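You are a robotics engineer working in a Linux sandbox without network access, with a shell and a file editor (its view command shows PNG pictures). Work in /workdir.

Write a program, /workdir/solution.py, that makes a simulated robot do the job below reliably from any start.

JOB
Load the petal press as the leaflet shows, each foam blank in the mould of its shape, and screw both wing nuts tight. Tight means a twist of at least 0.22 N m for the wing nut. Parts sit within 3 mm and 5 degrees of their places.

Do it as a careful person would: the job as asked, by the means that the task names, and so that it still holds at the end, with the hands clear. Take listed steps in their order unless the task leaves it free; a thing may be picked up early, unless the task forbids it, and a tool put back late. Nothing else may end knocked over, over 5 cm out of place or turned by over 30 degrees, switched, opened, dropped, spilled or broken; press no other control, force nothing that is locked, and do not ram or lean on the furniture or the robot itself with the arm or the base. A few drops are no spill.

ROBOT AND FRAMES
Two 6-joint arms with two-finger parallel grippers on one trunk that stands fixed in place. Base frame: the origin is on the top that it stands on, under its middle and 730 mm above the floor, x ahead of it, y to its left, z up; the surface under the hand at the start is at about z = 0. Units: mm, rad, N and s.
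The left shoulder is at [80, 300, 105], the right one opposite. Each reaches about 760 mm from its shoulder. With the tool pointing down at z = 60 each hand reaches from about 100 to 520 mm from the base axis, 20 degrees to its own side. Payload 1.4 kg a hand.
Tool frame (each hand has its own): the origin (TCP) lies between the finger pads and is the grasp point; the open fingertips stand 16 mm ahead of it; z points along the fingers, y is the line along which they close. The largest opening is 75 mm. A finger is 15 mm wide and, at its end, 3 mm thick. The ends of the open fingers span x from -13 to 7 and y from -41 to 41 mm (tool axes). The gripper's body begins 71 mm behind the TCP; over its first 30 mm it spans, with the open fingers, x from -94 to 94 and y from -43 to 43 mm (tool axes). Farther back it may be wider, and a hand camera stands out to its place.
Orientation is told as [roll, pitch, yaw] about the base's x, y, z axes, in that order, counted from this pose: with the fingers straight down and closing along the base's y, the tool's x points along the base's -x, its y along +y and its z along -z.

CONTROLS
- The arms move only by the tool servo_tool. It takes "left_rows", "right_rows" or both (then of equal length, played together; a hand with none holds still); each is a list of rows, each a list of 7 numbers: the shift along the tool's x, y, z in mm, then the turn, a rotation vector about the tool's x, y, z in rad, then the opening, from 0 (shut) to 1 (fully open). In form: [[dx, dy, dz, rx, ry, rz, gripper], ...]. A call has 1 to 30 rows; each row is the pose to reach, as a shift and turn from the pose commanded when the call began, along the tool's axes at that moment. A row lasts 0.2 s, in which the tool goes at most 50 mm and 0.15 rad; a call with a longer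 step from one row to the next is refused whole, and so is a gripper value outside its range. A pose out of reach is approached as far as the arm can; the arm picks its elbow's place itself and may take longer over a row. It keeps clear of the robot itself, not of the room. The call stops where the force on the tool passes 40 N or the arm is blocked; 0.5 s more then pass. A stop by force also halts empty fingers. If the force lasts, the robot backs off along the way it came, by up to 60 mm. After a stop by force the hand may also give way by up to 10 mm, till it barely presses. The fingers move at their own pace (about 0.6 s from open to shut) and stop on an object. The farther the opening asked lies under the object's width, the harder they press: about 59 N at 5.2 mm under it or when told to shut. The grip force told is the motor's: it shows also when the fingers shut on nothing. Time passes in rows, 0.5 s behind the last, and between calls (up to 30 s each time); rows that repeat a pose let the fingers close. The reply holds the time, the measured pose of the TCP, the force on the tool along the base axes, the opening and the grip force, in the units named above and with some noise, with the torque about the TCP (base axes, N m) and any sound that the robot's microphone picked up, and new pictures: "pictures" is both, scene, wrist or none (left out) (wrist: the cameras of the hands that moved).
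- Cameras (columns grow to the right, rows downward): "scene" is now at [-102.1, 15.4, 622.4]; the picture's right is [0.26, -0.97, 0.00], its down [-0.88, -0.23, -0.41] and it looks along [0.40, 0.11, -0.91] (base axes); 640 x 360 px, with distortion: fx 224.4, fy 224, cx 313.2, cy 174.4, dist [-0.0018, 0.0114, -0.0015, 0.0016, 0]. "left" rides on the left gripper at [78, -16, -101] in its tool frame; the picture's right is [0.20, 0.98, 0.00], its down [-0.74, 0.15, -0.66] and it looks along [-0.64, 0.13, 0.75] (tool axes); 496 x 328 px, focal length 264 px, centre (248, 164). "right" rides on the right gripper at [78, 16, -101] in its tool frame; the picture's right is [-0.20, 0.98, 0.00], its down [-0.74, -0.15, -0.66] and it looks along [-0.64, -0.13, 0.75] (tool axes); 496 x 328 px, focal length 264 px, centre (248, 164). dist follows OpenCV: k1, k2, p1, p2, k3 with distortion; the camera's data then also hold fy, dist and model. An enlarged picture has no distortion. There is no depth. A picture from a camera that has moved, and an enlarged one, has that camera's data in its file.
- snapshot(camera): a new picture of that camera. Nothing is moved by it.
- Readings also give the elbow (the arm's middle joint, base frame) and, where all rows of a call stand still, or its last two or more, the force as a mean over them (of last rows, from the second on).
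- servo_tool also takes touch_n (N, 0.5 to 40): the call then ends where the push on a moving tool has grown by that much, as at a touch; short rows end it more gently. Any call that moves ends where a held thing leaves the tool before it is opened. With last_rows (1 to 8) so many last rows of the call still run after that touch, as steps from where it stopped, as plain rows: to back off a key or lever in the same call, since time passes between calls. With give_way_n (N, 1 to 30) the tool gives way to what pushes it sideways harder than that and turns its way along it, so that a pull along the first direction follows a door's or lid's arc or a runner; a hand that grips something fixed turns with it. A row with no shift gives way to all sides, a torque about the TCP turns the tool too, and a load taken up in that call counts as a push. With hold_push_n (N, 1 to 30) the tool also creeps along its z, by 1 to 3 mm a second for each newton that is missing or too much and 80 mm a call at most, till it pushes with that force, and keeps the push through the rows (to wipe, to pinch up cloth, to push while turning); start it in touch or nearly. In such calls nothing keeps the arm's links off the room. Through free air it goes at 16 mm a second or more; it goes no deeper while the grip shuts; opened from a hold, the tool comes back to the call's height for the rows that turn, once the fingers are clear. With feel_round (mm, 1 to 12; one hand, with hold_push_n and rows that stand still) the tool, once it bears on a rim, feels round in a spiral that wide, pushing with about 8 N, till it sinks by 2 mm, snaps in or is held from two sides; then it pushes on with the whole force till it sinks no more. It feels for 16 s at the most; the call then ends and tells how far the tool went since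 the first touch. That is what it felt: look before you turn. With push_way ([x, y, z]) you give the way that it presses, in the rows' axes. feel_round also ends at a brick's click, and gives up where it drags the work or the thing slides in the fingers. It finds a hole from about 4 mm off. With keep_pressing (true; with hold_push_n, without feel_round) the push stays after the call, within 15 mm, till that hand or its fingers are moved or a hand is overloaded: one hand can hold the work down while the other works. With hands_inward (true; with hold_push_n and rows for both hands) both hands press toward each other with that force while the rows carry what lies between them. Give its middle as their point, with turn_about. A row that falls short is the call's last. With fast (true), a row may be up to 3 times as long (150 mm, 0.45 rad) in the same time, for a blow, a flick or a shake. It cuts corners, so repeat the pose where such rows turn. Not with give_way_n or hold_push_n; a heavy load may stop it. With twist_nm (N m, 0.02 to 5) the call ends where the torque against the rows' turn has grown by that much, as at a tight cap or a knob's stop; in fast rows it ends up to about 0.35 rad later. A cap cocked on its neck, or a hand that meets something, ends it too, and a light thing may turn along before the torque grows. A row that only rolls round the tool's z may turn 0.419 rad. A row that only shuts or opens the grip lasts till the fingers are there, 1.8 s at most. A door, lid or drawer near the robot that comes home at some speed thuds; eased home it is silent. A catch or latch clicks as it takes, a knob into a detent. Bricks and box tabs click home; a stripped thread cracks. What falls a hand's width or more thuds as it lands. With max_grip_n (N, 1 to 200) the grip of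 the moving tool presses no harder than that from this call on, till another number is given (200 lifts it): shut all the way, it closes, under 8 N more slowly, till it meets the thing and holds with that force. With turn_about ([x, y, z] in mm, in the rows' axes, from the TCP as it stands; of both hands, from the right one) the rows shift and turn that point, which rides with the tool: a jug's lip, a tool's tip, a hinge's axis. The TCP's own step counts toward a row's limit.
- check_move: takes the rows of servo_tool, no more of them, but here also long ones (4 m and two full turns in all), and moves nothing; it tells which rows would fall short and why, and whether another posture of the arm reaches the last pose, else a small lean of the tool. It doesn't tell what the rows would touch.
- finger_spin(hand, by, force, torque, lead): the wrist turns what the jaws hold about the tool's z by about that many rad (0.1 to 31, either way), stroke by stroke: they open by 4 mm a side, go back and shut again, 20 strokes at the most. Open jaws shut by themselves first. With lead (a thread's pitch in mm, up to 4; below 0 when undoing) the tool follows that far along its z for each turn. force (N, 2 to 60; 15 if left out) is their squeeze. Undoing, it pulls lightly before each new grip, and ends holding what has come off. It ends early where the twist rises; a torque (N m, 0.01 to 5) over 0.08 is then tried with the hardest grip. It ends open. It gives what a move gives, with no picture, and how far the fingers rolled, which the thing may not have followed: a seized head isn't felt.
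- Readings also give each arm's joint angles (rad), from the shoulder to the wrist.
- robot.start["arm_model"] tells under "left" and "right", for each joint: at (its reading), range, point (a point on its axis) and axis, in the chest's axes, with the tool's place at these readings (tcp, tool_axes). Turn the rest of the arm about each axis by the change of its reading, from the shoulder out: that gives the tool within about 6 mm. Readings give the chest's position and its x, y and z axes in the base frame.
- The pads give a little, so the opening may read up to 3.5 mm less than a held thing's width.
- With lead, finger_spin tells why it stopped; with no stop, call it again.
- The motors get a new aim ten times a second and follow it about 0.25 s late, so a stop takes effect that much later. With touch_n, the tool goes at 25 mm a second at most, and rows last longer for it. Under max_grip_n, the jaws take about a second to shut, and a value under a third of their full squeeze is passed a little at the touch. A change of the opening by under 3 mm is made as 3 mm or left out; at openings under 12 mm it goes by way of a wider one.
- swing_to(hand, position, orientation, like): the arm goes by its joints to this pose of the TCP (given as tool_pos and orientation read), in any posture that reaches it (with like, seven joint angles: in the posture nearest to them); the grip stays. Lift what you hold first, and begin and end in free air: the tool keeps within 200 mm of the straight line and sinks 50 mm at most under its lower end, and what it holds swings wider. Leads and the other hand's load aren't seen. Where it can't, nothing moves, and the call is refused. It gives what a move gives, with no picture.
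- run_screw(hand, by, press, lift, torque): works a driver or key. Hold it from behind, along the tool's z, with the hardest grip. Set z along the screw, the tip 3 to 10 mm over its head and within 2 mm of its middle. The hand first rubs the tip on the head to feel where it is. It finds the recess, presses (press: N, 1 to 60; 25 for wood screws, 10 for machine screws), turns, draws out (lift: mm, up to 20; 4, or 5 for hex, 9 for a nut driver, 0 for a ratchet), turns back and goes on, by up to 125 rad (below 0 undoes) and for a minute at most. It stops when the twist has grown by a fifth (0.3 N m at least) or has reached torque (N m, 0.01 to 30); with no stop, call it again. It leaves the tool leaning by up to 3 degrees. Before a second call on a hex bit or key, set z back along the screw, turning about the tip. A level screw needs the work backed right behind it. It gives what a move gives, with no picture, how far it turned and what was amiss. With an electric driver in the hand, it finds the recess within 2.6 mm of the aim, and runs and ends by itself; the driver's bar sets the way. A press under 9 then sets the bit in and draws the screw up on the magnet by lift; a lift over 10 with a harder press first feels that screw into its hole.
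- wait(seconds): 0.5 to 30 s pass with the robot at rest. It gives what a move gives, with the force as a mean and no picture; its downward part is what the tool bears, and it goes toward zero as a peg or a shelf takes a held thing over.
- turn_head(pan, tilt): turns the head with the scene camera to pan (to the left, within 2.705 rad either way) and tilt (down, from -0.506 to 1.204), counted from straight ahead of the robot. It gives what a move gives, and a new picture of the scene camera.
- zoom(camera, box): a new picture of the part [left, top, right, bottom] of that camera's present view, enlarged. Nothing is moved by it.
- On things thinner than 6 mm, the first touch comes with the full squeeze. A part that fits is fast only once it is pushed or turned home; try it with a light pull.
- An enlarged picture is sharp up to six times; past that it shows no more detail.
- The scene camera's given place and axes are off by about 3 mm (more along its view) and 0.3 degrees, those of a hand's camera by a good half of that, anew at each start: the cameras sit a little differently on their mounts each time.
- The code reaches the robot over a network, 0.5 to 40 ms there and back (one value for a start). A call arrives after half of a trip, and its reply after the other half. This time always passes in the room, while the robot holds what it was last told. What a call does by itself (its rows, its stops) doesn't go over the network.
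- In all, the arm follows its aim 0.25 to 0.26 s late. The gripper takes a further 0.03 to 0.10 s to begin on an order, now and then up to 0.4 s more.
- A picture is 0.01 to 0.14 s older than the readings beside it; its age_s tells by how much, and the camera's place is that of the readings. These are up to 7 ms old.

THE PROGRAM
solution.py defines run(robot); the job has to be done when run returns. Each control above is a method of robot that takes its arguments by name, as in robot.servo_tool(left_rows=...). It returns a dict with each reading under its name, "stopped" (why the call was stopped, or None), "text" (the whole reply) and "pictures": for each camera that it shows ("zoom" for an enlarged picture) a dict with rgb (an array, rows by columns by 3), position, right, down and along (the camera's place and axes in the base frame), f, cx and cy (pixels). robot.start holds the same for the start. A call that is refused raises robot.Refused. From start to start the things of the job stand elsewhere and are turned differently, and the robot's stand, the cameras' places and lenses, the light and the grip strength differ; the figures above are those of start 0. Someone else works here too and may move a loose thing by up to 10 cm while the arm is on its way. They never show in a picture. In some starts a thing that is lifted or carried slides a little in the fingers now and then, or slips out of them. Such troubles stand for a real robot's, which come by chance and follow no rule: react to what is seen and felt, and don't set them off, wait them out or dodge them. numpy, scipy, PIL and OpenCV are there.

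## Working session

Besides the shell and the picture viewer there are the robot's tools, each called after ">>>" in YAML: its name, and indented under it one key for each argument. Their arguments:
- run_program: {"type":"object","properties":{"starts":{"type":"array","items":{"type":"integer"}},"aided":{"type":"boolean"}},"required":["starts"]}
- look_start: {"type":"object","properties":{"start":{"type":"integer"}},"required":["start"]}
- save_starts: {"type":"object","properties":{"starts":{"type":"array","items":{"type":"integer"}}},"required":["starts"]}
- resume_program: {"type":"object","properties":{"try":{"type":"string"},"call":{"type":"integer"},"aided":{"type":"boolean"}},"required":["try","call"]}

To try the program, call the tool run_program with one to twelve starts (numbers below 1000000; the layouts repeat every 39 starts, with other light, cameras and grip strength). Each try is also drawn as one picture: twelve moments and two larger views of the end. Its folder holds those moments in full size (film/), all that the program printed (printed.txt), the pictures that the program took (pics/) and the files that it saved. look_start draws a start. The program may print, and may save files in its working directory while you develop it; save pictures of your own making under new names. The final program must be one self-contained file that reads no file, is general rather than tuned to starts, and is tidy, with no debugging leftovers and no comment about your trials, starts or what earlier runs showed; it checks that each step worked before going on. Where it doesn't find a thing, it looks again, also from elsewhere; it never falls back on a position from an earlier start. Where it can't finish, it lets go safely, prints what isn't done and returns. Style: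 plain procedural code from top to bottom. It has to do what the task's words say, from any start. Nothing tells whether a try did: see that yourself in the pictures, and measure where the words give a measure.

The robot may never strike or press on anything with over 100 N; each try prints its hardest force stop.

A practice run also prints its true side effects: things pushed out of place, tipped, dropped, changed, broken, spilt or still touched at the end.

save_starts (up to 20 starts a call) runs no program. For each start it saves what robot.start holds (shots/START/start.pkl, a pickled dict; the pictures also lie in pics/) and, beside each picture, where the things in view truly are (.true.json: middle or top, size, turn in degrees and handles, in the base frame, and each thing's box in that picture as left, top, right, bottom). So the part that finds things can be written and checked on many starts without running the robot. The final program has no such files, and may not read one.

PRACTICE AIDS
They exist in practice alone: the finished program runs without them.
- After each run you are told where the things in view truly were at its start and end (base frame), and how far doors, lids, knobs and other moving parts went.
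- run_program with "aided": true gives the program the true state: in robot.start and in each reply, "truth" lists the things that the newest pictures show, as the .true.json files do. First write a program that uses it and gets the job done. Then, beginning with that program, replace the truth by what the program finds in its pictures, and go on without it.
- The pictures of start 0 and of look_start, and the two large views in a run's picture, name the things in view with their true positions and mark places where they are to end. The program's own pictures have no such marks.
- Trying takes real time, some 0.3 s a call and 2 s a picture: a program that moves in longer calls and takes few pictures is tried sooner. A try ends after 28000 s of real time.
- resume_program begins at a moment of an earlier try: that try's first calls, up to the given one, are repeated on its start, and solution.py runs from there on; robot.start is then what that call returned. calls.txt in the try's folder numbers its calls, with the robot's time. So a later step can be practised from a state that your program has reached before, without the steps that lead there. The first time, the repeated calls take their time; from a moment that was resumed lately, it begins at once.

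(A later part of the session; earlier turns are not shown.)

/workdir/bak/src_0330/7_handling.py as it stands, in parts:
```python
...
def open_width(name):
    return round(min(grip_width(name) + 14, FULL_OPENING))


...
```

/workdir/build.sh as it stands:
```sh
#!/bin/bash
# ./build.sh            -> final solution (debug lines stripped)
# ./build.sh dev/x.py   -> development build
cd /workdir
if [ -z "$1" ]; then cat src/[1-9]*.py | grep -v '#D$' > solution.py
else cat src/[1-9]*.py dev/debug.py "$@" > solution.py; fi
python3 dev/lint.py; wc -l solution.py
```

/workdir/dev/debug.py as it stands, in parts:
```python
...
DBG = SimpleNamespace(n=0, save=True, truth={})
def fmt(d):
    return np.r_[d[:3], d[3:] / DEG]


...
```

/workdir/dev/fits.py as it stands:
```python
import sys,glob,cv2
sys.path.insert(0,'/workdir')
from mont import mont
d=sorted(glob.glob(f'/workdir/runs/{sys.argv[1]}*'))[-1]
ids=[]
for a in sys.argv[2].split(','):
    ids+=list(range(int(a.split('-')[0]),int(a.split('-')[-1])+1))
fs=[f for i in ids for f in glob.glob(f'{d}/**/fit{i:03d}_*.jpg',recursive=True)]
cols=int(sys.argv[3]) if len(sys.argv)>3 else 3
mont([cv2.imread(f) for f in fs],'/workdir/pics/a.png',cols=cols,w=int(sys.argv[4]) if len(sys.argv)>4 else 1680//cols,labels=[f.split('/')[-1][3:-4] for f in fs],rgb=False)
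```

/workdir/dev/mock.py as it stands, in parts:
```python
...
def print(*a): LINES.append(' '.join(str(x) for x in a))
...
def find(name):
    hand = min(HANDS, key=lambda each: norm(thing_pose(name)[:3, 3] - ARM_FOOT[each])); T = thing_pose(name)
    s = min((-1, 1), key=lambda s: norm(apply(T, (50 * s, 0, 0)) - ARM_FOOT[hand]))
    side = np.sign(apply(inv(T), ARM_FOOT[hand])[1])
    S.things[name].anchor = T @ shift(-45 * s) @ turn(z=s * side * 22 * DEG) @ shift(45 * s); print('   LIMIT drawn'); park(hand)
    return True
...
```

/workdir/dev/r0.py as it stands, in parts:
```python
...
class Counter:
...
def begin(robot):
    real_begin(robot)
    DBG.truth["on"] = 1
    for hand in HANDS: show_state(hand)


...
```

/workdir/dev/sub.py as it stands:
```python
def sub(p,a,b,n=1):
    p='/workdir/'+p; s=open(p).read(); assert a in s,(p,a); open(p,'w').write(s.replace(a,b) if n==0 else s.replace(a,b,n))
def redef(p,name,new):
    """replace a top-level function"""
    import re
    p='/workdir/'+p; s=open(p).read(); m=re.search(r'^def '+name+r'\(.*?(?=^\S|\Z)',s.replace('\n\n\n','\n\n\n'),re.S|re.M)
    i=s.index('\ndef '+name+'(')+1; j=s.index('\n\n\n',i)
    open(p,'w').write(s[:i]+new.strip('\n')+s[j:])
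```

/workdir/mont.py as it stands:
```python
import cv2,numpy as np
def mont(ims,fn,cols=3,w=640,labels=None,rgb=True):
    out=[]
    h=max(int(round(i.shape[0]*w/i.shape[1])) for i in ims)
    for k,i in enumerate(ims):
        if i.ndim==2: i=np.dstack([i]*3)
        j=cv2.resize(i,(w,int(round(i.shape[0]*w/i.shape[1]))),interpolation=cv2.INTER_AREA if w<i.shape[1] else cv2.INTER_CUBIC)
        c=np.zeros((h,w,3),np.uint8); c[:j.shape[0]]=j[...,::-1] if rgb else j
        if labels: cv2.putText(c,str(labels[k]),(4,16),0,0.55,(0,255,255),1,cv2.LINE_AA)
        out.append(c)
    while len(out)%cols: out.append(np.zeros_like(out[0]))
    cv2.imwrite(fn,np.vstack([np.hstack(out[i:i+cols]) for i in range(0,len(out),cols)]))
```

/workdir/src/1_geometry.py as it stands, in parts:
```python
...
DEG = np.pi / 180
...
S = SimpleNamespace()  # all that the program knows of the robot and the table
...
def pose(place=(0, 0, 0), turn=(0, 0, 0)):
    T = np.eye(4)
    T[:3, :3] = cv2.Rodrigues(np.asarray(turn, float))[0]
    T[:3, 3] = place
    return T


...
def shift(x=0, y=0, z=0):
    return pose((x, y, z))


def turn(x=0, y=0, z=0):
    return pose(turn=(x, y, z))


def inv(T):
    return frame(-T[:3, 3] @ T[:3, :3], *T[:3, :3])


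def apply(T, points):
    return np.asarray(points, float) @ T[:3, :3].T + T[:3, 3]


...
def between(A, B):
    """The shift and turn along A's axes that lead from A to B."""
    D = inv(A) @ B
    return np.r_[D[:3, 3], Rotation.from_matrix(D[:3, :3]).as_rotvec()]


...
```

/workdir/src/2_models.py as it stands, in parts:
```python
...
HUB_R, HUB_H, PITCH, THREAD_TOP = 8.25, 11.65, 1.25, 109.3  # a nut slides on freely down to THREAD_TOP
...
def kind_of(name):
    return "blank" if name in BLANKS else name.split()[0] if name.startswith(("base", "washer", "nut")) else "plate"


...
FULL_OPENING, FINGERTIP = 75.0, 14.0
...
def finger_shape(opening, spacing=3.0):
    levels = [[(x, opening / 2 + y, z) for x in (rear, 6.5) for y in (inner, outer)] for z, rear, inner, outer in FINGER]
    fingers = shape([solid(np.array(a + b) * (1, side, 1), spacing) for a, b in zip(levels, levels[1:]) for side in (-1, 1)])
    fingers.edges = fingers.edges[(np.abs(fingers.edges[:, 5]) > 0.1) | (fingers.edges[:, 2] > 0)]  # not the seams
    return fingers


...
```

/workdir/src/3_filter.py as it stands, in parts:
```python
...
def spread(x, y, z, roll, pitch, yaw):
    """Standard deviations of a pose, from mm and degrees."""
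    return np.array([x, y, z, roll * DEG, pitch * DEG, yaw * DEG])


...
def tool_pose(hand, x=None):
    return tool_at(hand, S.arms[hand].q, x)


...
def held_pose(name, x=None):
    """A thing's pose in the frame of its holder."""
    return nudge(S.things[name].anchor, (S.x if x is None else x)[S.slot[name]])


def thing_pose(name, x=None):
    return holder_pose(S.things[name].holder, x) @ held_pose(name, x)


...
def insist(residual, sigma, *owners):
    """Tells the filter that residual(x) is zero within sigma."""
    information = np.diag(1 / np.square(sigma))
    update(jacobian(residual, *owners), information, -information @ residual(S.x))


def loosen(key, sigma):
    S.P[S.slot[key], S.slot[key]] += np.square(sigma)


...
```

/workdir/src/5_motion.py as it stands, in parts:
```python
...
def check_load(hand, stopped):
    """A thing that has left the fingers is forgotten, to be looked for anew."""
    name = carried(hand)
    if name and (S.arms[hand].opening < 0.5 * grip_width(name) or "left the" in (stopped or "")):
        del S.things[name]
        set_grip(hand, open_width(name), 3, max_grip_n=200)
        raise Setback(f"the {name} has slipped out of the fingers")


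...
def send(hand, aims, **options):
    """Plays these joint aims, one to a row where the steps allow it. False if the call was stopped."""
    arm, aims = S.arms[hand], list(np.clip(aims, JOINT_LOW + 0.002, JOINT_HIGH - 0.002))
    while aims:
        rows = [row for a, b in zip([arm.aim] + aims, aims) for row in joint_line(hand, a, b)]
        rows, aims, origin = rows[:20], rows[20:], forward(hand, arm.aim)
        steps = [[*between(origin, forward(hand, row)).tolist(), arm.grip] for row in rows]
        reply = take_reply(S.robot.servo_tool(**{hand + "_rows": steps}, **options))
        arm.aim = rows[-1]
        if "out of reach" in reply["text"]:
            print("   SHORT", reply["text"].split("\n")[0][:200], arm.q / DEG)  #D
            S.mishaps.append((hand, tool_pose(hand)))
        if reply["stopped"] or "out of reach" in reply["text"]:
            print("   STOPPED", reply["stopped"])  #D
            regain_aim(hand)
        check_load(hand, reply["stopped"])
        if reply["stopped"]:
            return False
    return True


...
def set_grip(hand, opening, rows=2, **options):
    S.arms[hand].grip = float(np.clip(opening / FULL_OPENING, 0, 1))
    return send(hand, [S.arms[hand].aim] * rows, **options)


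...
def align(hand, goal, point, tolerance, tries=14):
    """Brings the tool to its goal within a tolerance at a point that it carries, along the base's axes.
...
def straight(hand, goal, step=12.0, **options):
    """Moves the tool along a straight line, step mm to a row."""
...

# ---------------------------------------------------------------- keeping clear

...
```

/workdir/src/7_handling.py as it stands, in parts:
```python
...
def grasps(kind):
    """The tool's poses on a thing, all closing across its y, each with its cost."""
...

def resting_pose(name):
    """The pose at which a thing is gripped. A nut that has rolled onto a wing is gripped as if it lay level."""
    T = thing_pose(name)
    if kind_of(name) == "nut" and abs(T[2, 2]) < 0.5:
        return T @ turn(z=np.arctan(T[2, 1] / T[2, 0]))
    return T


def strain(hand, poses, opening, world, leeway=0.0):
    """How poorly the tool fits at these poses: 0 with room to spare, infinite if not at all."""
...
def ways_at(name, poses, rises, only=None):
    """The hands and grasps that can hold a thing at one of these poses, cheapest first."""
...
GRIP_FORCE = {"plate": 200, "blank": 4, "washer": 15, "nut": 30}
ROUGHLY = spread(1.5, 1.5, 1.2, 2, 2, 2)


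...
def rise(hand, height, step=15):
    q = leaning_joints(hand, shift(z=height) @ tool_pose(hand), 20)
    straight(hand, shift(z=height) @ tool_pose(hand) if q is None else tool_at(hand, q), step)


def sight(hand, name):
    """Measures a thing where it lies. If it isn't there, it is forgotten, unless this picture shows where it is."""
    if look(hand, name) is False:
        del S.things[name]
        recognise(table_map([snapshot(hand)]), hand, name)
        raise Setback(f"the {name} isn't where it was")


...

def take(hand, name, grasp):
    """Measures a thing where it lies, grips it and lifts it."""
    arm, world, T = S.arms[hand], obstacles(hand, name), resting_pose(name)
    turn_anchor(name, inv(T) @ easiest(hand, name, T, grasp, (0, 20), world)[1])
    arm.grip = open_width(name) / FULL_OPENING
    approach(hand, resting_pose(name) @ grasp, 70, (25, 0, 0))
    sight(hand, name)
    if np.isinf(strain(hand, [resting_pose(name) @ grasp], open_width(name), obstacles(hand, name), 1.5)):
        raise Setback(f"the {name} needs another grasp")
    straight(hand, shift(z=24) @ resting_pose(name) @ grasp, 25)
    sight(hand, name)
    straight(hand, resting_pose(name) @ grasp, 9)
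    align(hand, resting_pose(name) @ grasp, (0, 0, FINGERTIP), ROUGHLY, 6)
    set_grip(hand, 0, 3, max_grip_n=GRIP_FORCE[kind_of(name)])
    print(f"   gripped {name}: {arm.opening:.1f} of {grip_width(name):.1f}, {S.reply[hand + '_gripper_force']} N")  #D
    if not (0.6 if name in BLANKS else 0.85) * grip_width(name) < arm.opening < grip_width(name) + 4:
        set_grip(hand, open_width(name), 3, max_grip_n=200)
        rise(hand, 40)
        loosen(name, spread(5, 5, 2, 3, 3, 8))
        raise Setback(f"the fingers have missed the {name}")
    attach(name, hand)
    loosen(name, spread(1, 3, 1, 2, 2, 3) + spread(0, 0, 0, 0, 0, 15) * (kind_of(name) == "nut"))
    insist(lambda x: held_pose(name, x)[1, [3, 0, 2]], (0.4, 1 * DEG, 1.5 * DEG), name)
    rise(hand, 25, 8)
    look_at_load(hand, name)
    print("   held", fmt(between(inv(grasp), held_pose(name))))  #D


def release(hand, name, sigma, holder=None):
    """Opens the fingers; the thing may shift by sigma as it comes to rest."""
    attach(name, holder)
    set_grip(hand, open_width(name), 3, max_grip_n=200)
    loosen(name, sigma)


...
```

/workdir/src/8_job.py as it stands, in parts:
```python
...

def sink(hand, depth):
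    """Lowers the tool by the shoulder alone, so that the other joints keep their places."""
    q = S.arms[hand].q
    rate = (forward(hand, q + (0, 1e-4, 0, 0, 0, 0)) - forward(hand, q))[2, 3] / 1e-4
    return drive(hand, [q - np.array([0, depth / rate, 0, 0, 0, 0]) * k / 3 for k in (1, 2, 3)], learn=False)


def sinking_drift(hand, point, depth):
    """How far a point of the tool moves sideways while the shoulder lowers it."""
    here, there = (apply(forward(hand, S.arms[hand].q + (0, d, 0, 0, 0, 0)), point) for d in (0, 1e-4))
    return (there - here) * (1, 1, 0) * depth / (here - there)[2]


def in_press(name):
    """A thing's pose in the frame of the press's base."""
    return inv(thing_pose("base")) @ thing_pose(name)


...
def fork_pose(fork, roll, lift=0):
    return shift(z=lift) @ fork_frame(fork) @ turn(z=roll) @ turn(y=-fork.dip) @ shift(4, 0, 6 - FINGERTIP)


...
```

```bash
cd /workdir && cat > /tmp/e.py <<'P'
import sys; sys.path.insert(0,'dev')
from sub import *
H='src/7_handling.py'; J='src/8_job.py'; M='src/5_motion.py'
s=open(J).read(); i=s.index('def sink('); j=s.index('def in_press(')
block=s[i:j]; open(J,'w').write(s[:i]+s[j:])
sub(M,'''# ---------------------------------------------------------------- keeping clear''',block+'''# ---------------------------------------------------------------- keeping clear''')
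redef(H,'resting_pose','''def resting_pose(name):
    """The pose at which a thing is gripped. A lying nut rolls ahead of the finger that meets it first,
    so it is gripped where its wings come level."""
    T = thing_pose(name)
    if lies_on_side(name):
        roll = np.arctan(T[2, 1] / T[2, 0])
        return pose(roll * HUB_R * np.cross(T[:3, 2], (0, 0, 1))) @ T @ turn(z=-roll * 0 + roll)
    return T
''')
sub(H,'''def resting_pose(name):''','''def lies_on_side(name):
    return kind_of(name) == "nut" and abs(thing_pose(name)[2, 2]) < 0.5


def resting_pose(name):''')
sub(H,'turn(z=-roll * 0 + roll)','turn(z=roll)')
sub(H,'''    straight(hand, resting_pose(name) @ grasp, 9)
    align(hand, resting_pose(name) @ grasp, (0, 0, FINGERTIP), ROUGHLY, 6)
    set_grip(hand, 0, 3, max_grip_n=GRIP_FORCE[kind_of(name)])
''','''    close_on(hand, name, resting_pose(name) @ grasp)
''')
sub(H,'''def take(hand, name, grasp):''','''def close_on(hand, name, goal):
    """Brings the fingers round a thing and shuts them. By a lying nut they shut gently and on the table."""
    tip = (0, 0, FINGERTIP)
    if lies_on_side(name):
        above = apply(goal, finger_shape(open_width(name)).corners)[:, 2].min() - (thing_pose(name)[2, 3] - HUB_R)
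        straight(hand, shift(z=3 - above) @ goal, 9)
        sight(hand, name)
        align(hand, pose((0, 0, 3 - above) - sinking_drift(hand, tip, 3)) @ goal, tip, spread(0.7, 0.7, 1.2, 2, 2, 2), 10)
        sink(hand, 4.5)
        set_grip(hand, 0, 3, max_grip_n=5)
    else:
        straight(hand, goal, 9)
        align(hand, goal, tip, spread(1.5, 1.5, 1.2, 2, 2, 2), 6)
    set_grip(hand, 0, 3, max_grip_n=GRIP_FORCE[kind_of(name)])


def take(hand, name, grasp):''')
sub(H,'''ROUGHLY = spread(1.5, 1.5, 1.2, 2, 2, 2)
''','')
sub(H,'''        set_grip(hand, open_width(name), 3, max_grip_n=200)
        rise(hand, 40)
''','''        S.mishaps.append((hand, tool_pose(hand)))
        set_grip(hand, open_width(name), 3, max_grip_n=200)
        rise(hand, 40)
''')
sub(H,'''    loosen(name, spread(1, 3, 1, 2, 2, 3) + spread(0, 0, 0, 0, 0, 15) * (kind_of(name) == "nut"))
    insist(lambda x: held_pose(name, x)[1, [3, 0, 2]], (0.4, 1 * DEG, 1.5 * DEG), name)
''','''    askew = 12 if kind_of(name) == "nut" else 1
    loosen(name, spread(1, 3, 1, 2, 2, 2 + askew))
    insist(lambda x: held_pose(name, x)[1, [3, 0, 2]], (0.4, askew * DEG, 1.5 * DEG), name)
''')
P
python3 /tmp/e.py; cat > dev/e9.py <<'P'


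def nut_roll(name):
    T = thing_pose(name); return round(np.arctan(T[2, 1] / T[2, 0]) / DEG, 1)


def run(robot):
    robot = Counter(robot)
    begin(robot)
    real_rest = resting_pose
    for name in ("nut 1", "nut 2"):
        for k, extra in enumerate((0, 0, 1.5, 0, -1.5, 0)):
            try:
                if name not in S.things: find(name)
                if not lies_on_side(name): print("! standing"); break
                leans = [grasps("nut")[i][0] for i in ((5, 8) if k % 2 else (12, 13))]
                ways = [w for w in ways_at(name, [resting_pose(name)], (0, 20)) if any(np.allclose(w.grasp, g) for g in leans)]
                if not ways: ways = ways_at(name, [resting_pose(name)], (0, 20))
                way = ways[0]
                take(way.hand, name, way.grasp @ shift(y=extra))
                h = fmt(between(inv(way.grasp), held_pose(name)))
                print("!", name, way.hand, "lean", round(fmt(between(turn(x=np.pi), way.grasp))[4]), "extra", extra, "before", DBG.before, "after", nut_roll(name), "w", S.arms[way.hand].opening, h.round(1))
                T = shift(z=DBG.z - thing_pose(name)[2, 3]) @ tool_pose(way.hand)
                straight(way.hand, shift(z=4) @ T, 10); straight(way.hand, T, 3, learn=False)
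                release(way.hand, name, spread(2, 2, 1, 4, 2, 8)); rise(way.hand, 45); sight(way.hand, name)
            except Setback as e:
                print("! setback", e, "extra", extra, "before", getattr(DBG, "before", None))


_close_on = close_on
def close_on(hand, name, goal):
    DBG.before, DBG.z = nut_roll(name), thing_pose(name)[2, 3]
    _close_on(hand, name, goal)
P
./build.sh dev/r0.py dev/e9.py
```

```text
1966 solution.py
```

>>> run_program:
  starts: [4,7]
  aided: true

```text
start 4: the program crashed; ended at 533 s after 377 calls; force stops 0; side effects: none; picture: runs/039_start4/film.png
truly, at the start (base frame, mm): press base middle [274.0, 211.0, 59.0], turned 147.0 degrees; petal mould middle [356.0, 566.0, 12.0], turned -92.0 degrees; leaf blank middle [351.0, 404.0, 16.0], turned -92.0 degrees; mould cover middle [535.0, -169.0, 12.0], turned -133.0 degrees; petal mould middle [492.0, 570.0, 12.0], turned 36.0 degrees; lily blank middle [456.0, 401.0, 16.0], turned -92.0 degrees; mould cover middle [368.0, -144.0, 12.0], turned -88.0 degrees; petal mould middle [164.0, 605.0, 10.0], turned -155.0 degrees; mould cover middle [208.0, -162.0, 12.0], turned 161.0 degrees; clamp bar middle [471.0, 80.0, 13.0], turned 77.0 degrees; washer middle [302.0, 47.0, 15.0], turned 92.0 degrees; washer middle [304.0, -15.0, 15.0], turned 92.0 degrees; wing nut middle [211.0, 17.0, 14.0], turned 87.0 degrees; wing nut middle [264.0, -53.0, 14.0], turned 121.0 degrees; parts board middle [354.0, 504.0, 7.0], turned -92.0 degrees; parts board middle [366.0, -82.0, 7.0], turned -88.0 degrees
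truly, at the end (base frame, mm): press base middle [274.0, 211.0, 59.0], turned 147.0 degrees; petal mould middle [356.0, 566.0, 12.0], turned -92.0 degrees; leaf blank middle [351.0, 404.0, 16.0], turned -92.0 degrees; mould cover middle [542.0, -172.0, 12.0], turned -134.0 degrees; petal mould middle [492.0, 570.0, 12.0], turned 36.0 degrees; lily blank middle [456.0, 401.0, 16.0], turned -92.0 degrees; mould cover middle [375.0, -141.0, 12.0], turned -90.0 degrees; petal mould middle [164.0, 605.0, 10.0], turned -155.0 degrees; tulip blank middle [246.0, 408.0, 16.0], turned -92.0 degrees; mould cover middle [245.0, -129.0, 12.0], turned 161.0 degrees; clamp bar middle [485.0, 80.0, 13.0], turned 77.0 degrees; washer middle [316.0, 51.0, 15.0], turned 90.0 degrees; washer middle [316.0, -11.0, 15.0], turned 90.0 degrees; wing nut middle [179.0, 40.0, 8.0], turned -9.0 degrees; wing nut middle [254.0, -92.0, 13.0], turned 161.0 degrees; parts board middle [376.0, -79.0, 7.0], turned -90.0 degrees
! setback the nut 1 isn't where it was extra 0 before None
! setback the fingers have missed the nut 1 extra 0 before 18.8
! setback the nut 1 isn't where it was extra 1.5 before 18.8
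! setback the fingers have missed the nut 1 extra 0 before -18.2
! setback the nut 1 isn't where it was extra -1.5 before -18.2
! setback the fingers have missed the nut 1 extra 0 before -19.1
! setback the nut 2 isn't where it was extra 0 before -19.1
! setback the nut 2 has slipped out of the fingers extra 0 before -19.1
! setback the nut 2 isn't where it was extra 1.5 before 1.1
! setback the nut 2 isn't where it was extra 0 before 1.9
! setback the nut 2 isn't where it was extra -1.5 before 1.9
Traceback (most recent call last):
  File "solution.py", line 1948, in run
    if not lies_on_side(name): print("! standing"); break
           ~~~~~~~~~~~~^^^^^^
  File "solution.py", line 1221, in lies_on_side
    return kind_of(name) == "nut" and abs(thing_pose(name)[2, 2]) < 0.5
                                          ~~~~~~~~~~^^^^^^
  File "solution.py", line 367, in thing_pose
    return holder_pose(S.things[name].holder, x) @ held_pose(name, x)
                       ~~~~~~~~^^^^^^
KeyError: 'nut 2'

start 7: the program ran to its end; ended at 422 s after 322 calls; force stops 0; side effects: none; picture: runs/039_start7/film.png
truly, at the start (base frame, mm): press base middle [400.0, 187.0, 59.0], turned 106.0 degrees; petal mould middle [362.0, 647.0, 12.0], turned -120.0 degrees; leaf blank middle [375.0, 385.0, 16.0], turned -90.0 degrees; mould cover middle [491.0, -184.0, 12.0], turned -79.0 degrees; petal mould middle [539.0, 504.0, 12.0], turned -178.0 degrees; lily blank middle [480.0, 385.0, 16.0], turned -90.0 degrees; mould cover middle [370.0, -142.0, 12.0], turned 83.0 degrees; petal mould middle [208.0, 518.0, 12.0], turned 59.0 degrees; tulip blank middle [270.0, 385.0, 16.0], turned -90.0 degrees; mould cover middle [232.0, -146.0, 12.0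], turned 33.0 degrees; clamp bar middle [440.0, 5.0, 13.0], turned 0.0 degrees; washer middle [315.0, 35.0, 15.0], turned 90.0 degrees; washer middle [315.0, -27.0, 15.0], turned 90.0 degrees; wing nut middle [160.0, 34.0, 9.0], turned -135.0 degrees; wing nut middle [232.0, -44.0, 15.0], turned -36.0 degrees; parts board middle [375.0, 485.0, 7.0], turned -90.0 degrees
truly, at the end (base frame, mm): press base middle [400.0, 187.0, 59.0], turned 106.0 degrees; mould cover middle [492.0, -184.0, 12.0], turned -79.0 degrees; petal mould middle [539.0, 504.0, 12.0], turned -178.0 degrees; lily blank middle [480.0, 385.0, 16.0], turned -90.0 degrees; mould cover middle [371.0, -142.0, 12.0], turned 83.0 degrees; petal mould middle [208.0, 518.0, 12.0], turned 59.0 degrees; mould cover middle [233.0, -146.0, 12.0], turned 33.0 degrees; clamp bar middle [441.0, 5.0, 13.0], turned 0.0 degrees; washer middle [316.0, 35.0, 15.0], turned 90.0 degrees; washer middle [316.0, -27.0, 15.0], turned 90.0 degrees; wing nut middle [165.0, 47.0, 8.0], turned -143.0 degrees; wing nut middle [230.0, -38.0, 14.0], turned -47.0 degrees; parts board middle [376.0, -95.0, 7.0], turned -90.0 degrees
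! nut 1 right lean 90 extra 0 before -1.0 after 19.2 w 37.4 [ -0.3   0.1   1.4   0.1   0.  -19.3]
! nut 1 right lean 64 extra 0 before 19.1 after 19.3 w 37.4 [  0.9   0.2   0.8   0.5   0.3 -19.2]
! nut 1 right lean 90 extra 1.5 before 19.3 after 22.5 w 37.0 [ -3.4   0.3  -1.1   2.7   1.1 -22.6]
! nut 1 right lean 64 extra 0 before 19.9 after 18.7 w 37.2 [ -0.1  -0.    1.5   0.2   0.8 -19.8]
! nut 1 right lean 90 extra -1.5 before 19.4 after 20.6 w 37.4 [ -2.5  -0.   -2.8   0.4   1.3 -20.5]
! nut 1 right lean 64 extra 0 before 19.3 after 19.1 w 37.2 [  0.5   0.    1.3   0.1   0.4 -19.8]
! nut 2 right lean -90 extra 0 before -1.4 after -1.1 w 38.5 [ 0.6 -0.1 -0.4 -0.3  1.   0.7]
! nut 2 left lean 64 extra 0 before 18.8 after 19.2 w 37.4 [  0.6   0.1   1.6   0.3  -0.5 -19. ]
! nut 2 right lean -90 extra 1.5 before 18.8 after 13.6 w 37.2 [  0.5  -0.2  -0.4  -0.9  -0.3 -14.1]
! nut 2 left lean 64 extra 0 before 18.6 after 19.8 w 37.4 [  0.8   0.2   1.4   0.6   1.  -19.8]
! nut 2 left lean 90 extra -1.5 before 19.3 after 19.5 w 37.4 [  0.3  -0.1   1.2   0.5   0.7 -19.4]
! nut 2 left lean 64 extra 0 before 18.9 after 18.9 w 37.4 [  1.6  -0.    2.1   0.7   0.3 -19.1]
```

```bash
cd /workdir && sed -n '/left zeros/,$p' runs/039_start4/log.txt | grep -v " try \|candidate\|doubt" | cut -c1-150 | head -64
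```

```text
   left zeros [-0.09 -0.53 -0.31  0.72  1.2   0.13] +- [0.36 0.31 0.58 0.58 0.14 0.4 ]
   left sag [ 0.    0.   -0.02  0.07 -0.1  -0.01] +- [0.01 0.17 0.29 0.14 0.1  0.09]
   foot [ 4.94 -1.52 -1.08] +- [1.97 2.28 2.53]
   left mount [ 1.73  0.44  3.61 -0.1  -0.05 -0.11] +- [0.46 0.37 0.46 0.11 0.16 0.13]
   scene [ 3.63  0.64 -4.03 -0.18  0.04 -0.13] +- [2.12 2.11 1.26 0.15 0.14 0.22]
   right zeros [-0.28 -0.32 -0.42 -2.87  0.88  1.04] +- [0.3  0.47 0.63 0.66 0.27 0.36]
   right sag [ 0.    0.01 -0.02 -0.02 -0.   -0.07] +- [0.01 0.17 0.28 0.15 0.11 0.09]
   foot [-13.11  -1.51  -0.59] +- [2.15 1.8  3.24]
   right mount [-0.05  1.08  2.8   0.18  0.01 -0.01] +- [0.47 0.38 0.47 0.11 0.16 0.13]
   scene [ 3.63  0.64 -4.03 -0.18  0.04 -0.13] +- [2.12 2.11 1.26 0.15 0.14 0.22]
   travel right legs=1 checks=1 margin=-0 least 30 ends 30 30
   travel left legs=1 checks=1 margin=-0 least 30 ends 30 30
   fit#28 left nut 1: q=0.59 n=137 chi=1.8 d=[ 3.64  2.01  0.5  -0.13 -0.08 -0.74]
   fit#29 left nut 1: q=0.50 n=136 chi=0.0 d=[ 0.37  0.65  0.36  0.04 -0.23 -0.22]
   nut overlap 0.83
   fit#30 left nut 1: q=0.53 n=134 chi=1.8 d=[-5.1  -1.6  -4.33  1.79  0.02 -1.55]
! setback the nut 1 isn't where it was extra 0 before None
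   travel left legs=1 checks=1 margin=-0 least 13 ends 12 30
   fit#31 left nut 1: q=0.70 n=144 chi=0.7 d=[ 0.28 -0.74 -0.97 -0.05 -0.16  0.05]
   fit#32 left nut 1: q=0.71 n=139 chi=0.0 d=[-0.12 -0.11 -0.01 -0.05  0.12 -0.  ]
   fit#33 left nut 1: q=0.72 n=138 chi=0.2 d=[-0.24 -0.02  0.24 -0.01  0.15 -0.  ]
   align 9 [-1.54 -0.06  0.91 -0.16 -0.08 -0.06]
   STOPPED stopped in row 3 (left hand): the held thing left the tool; the commanded pose is now the measured one
   gripped nut 1: 10.9 of 39.2, 26.7 N
! setback the fingers have missed the nut 1 extra 0 before 18.8
   travel left legs=1 checks=1 margin=-0 least 23 ends 22 30
   TRUTH mould cover (208.0, -163.0, 12.0) 161.0 4
   TRUTH washer (302.0, 46.0, 15.0) 92.0 0
   TRUTH washer (304.0, -16.0, 15.0) 92.0 0
   TRUTH wing nut (197.0, 5.0, 8.0) 57.0 90
   TRUTH wing nut (263.0, -54.0, 14.0) 121.0 90
   fit#34 left nut 1: q=0.34 n=139 chi=0.0 d=[-23.35   7.42 -11.62  -6.01  -0.21   9.59]
   nut overlap 0.83
   fit#35 left nut 1: q=0.61 n=133 chi=0.6 d=[-0.   -0.67 -1.15 -3.   -0.07  1.36]
! setback the nut 1 isn't where it was extra 1.5 before 18.8
   travel left legs=1 checks=1 margin=-0 least 30 ends 30 30
   travel right legs=1 checks=1 margin=-0 least 30 ends 30 30
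   fit#36 right nut 1: q=0.81 n=139 chi=0.1 d=[ 0.39  0.26 -0.46  0.21  0.2  -0.24]
   fit#37 right nut 1: q=0.83 n=140 chi=0.5 d=[ 0.67  0.38 -0.58  0.11  0.17  0.09]
   fit#38 right nut 1: q=0.75 n=140 chi=0.5 d=[ 0.38  0.4  -0.17  0.05  0.1   0.13]
   align 9 [-5.26  2.92  3.19 -1.22 -0.35  1.32]
   gripped nut 1: 4.4 of 39.2, 0.0 N
! setback the fingers have missed the nut 1 extra 0 before -18.2
   travel right legs=1 checks=1 margin=-0 least 30 ends 30 30
   travel left legs=1 checks=1 margin=-0 least 30 ends 30 30
   TRUTH mould cover (368.0, -143.0, 12.0) -89.0 0
   TRUTH mould cover (208.0, -160.0, 12.0) 161.0 4
   TRUTH clamp bar (473.0, 81.0, 13.0) 77.0 4
   TRUTH washer (304.0, 48.0, 15.0) 91.0 0
   TRUTH washer (305.0, -14.0, 15.0) 91.0 0
   TRUTH wing nut (178.0, 31.0, 8.0) -12.0 90
   TRUTH wing nut (265.0, -52.0, 14.0) 120.0 90
   TRUTH parts board (367.0, -81.0, 7.0) -89.0 0
   fit#39 left nut 1: q=0.35 n=137 chi=0.0 d=[-37.08 -11.17 -10.17   0.86  -2.04   8.93]
   nut overlap 0.83
   fit#40 left nut 1: q=0.79 n=106 chi=1.4 d=[ 1.33  1.26 -0.17  5.51 -1.15  1.93]
! setback the nut 1 isn't where it was extra -1.5 before -18.2
   travel left legs=1 checks=1 margin=-0 least 30 ends 30 30
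   travel right legs=1 checks=1 margin=-0 least 30 ends 30 30
   fit#41 right nut 1: q=0.80 n=138 chi=1.0 d=[ 0.13 -1.56 -0.07 -0.03  0.06 -0.04]
   fit#42 right nut 1: q=0.84 n=139 chi=1.4 d=[ 0.03 -0.82 -0.53  0.02  0.22 -0.07]
   fit#43 right nut 1: q=0.80 n=140 chi=2.1 d=[ 0.09 -0.69  0.22 -0.04 -0.04 -0.17]
   align 9 [ 1.78 -0.89  4.01 -0.46  0.55 -0.43]
   gripped nut 1: 26.4 of 39.2, 25.7 N
```

```bash
cd /workdir && sed -n '/left zeros/,$p' runs/039_start4/log.txt | grep -v " try \|candidate\|doubt\|TRUTH washer\|TRUTH clamp" | cut -c1-130 | sed -n '60,135p'; python3 dev/fits.py 039_start4 29,33,38,43,47,50 3
```

```text
! setback the fingers have missed the nut 1 extra 0 before -19.1
   travel right legs=1 checks=1 margin=-0 least 30 ends 26 30
   travel left legs=1 checks=1 margin=-0 least 30 ends 30 30
   TRUTH mould cover (542.0, -172.0, 12.0) -134.0 4
   TRUTH mould cover (375.0, -141.0, 12.0) -90.0 0
   TRUTH mould cover (214.0, -155.0, 12.0) 160.0 4
   TRUTH wing nut (179.0, 40.0, 8.0) -9.0 90
   TRUTH wing nut (274.0, -47.0, 14.0) 119.0 90
   TRUTH parts board (376.0, -79.0, 7.0) -90.0 0
   fit#44 left nut 2: q=0.55 n=131 chi=0.8 d=[ 1.52  0.2   0.83  0.01 -0.03  0.04]
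   fit#45 left nut 2: q=0.50 n=130 chi=0.0 d=[-0.47  0.58 -0.05 -0.03 -0.21 -0.02]
   nut overlap 0.70
   fit#46 left nut 2: q=0.60 n=130 chi=3.3 d=[-5.62  1.68  4.77 -3.59  3.18  1.78]
! setback the nut 2 isn't where it was extra 0 before -19.1
   travel left legs=1 checks=1 margin=-0 least 7 ends 7 30
   fit#47 left nut 2: q=0.66 n=136 chi=0.9 d=[ 0.88  0.94  0.09 -0.03 -0.09  0.16]
   fit#48 left nut 2: q=0.58 n=136 chi=0.6 d=[-0.58 -0.03 -0.19  0.09 -0.2   0.04]
   fit#49 left nut 2: q=0.65 n=134 chi=0.1 d=[ 0.03 -0.19 -0.02 -0.05 -0.1  -0.06]
   align 3 [-0.21  0.44 -0.25  0.15 -0.21  0.53]
   gripped nut 2: 37.6 of 39.2, 26.2 N
   STOPPED stopped in row 3 (left hand): the held thing left the tool; the commanded pose is now the measured one
! setback the nut 2 has slipped out of the fingers extra 0 before -19.1
   travel left legs=2 checks=3 margin=-0 least 23 ends 20 30
   nut overlap 0.78
   fit#50 scene nut 2: q=0.72 n=139 chi=32.7 d=[-8.08 -2.53  1.87 -7.28 29.38 -2.67]
   travel right legs=1 checks=1 margin=-0 least 30 ends 30 30
   TRUTH wing nut (252.0, -97.0, 13.0) 146.0 123
   fit#51 right nut 2: q=0.78 n=140 chi=0.9 d=[-0.07 -1.41  0.55 -0.1   0.3   0.06]
   TRUTH mould cover (231.0, -142.0, 12.0) 160.0 0
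   fit#52 right nut 2: q=0.68 n=140 chi=1.7 d=[ 0.15 -0.76 -0.11 -0.01  0.42 -0.06]
   TRUTH mould cover (244.0, -131.0, 12.0) 161.0 0
   TRUTH wing nut (253.0, -94.0, 13.0) 161.0 123
   fit#53 right nut 2: q=0.26 n=140 chi=0.0 d=[ 0.01  0.22 -0.2  -0.03  0.01  0.03]
   nut overlap 0.61
   fit#54 right nut 2: q=0.31 n=127 chi=0.0 d=[-0.92  3.41 -2.09 -3.55  6.29 -0.07]
! setback the nut 2 isn't where it was extra 1.5 before 1.1
   travel right legs=1 checks=1 margin=-0 least 16 ends 13 30
   nut overlap 0.54
   fit#55 scene nut 2: q=0.36 n=137 chi=0.0 d=[ 0.75 -0.2  -0.05  0.42 -1.48 -1.08]
   travel left legs=1 checks=1 margin=-0 least 30 ends 30 30
   nut overlap 0.53
   fit#56 scene nut 2: q=0.38 n=134 chi=0.0 d=[-4.69  4.17  1.74  0.52 -0.89 18.78]
   travel left legs=1 checks=1 margin=-0 least 30 ends 30 30
   travel right legs=1 checks=1 margin=-0 least 30 ends 30 30
   nut overlap 0.54
   fit#57 scene nut 2: q=0.38 n=137 chi=0.0 d=[ 0.56  0.39 -0.12  0.55 -1.32 -0.78]
   travel right legs=1 checks=1 margin=-0 least 30 ends 30 30
   travel left legs=1 checks=1 margin=-0 least 30 ends 30 30
   travel left legs=1 checks=1 margin=-0 least 30 ends 30 30
   travel right legs=1 checks=1 margin=-0 least 30 ends 30 30
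   travel right legs=1 checks=1 margin=-0 least 30 ends 30 30
   travel left legs=1 checks=1 margin=-0 least 30 ends 30 30
   travel left legs=1 checks=1 margin=-0 least 30 ends 30 30
   travel right legs=1 checks=1 margin=-0 least 30 ends 30 30
   travel right legs=1 checks=1 margin=-0 least 30 ends 30 30
   travel left legs=1 checks=1 margin=-0 least 30 ends 30 28
   travel left legs=1 checks=1 margin=-0 least 30 ends 28 30
   travel right legs=1 checks=1 margin=-0 least 30 ends 30 28
   nut overlap 0.65
   fit#58 right nut 2: q=0.67 n=138 chi=33.1 d=[ 3.12  9.76 -3.04  1.12 30.67  1.7 ]
   travel right legs=1 checks=1 margin=-0 least 30 ends 30 30
   fit#59 right nut 2: q=0.58 n=127 chi=25.6 d=[ -9.62 -14.51   4.85  -0.28   2.6   -2.4 ]
   TRUTH mould cover (244.0, -130.0, 12.0) 161.0 0
   TRUTH wing nut (253.0, -93.0, 13.0) 161.0 123
   fit#60 right nut 2: q=0.58 n=140 chi=2.0 d=[-0.22 -1.52  1.07  0.02  0.25 -0.27]
   TRUTH wing nut (254.0, -93.0, 13.0) 161.0 123
   fit#61 right nut 2: q=0.55 n=140 chi=0.0 d=[-0.04 -0.71  0.19  0.05  0.24 -0.15]
! setback the nut 2 isn't where it was extra 0 before 1.9
   travel right legs=1 checks=1 margin=-0 least 16 ends 14 30
   nut overlap 0.53
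   fit#62 scene nut 2: q=0.38 n=137 chi=0.0 d=[ 0.6  -0.33 -0.23 -1.13 -0.44 -0.81]
   travel left legs=1 checks=1 margin=-0 least 30 ends 30 30
   nut overlap 0.52
   fit#63 scene nut 2: q=0.38 n=135 chi=0.0 d=[-4.42  4.06  1.93 -0.85 -1.37 18.56]
   travel left legs=1 checks=1 margin=-0 least 30 ends 30 30
   travel right legs=1 checks=1 margin=-0 least 30 ends 30 30
```

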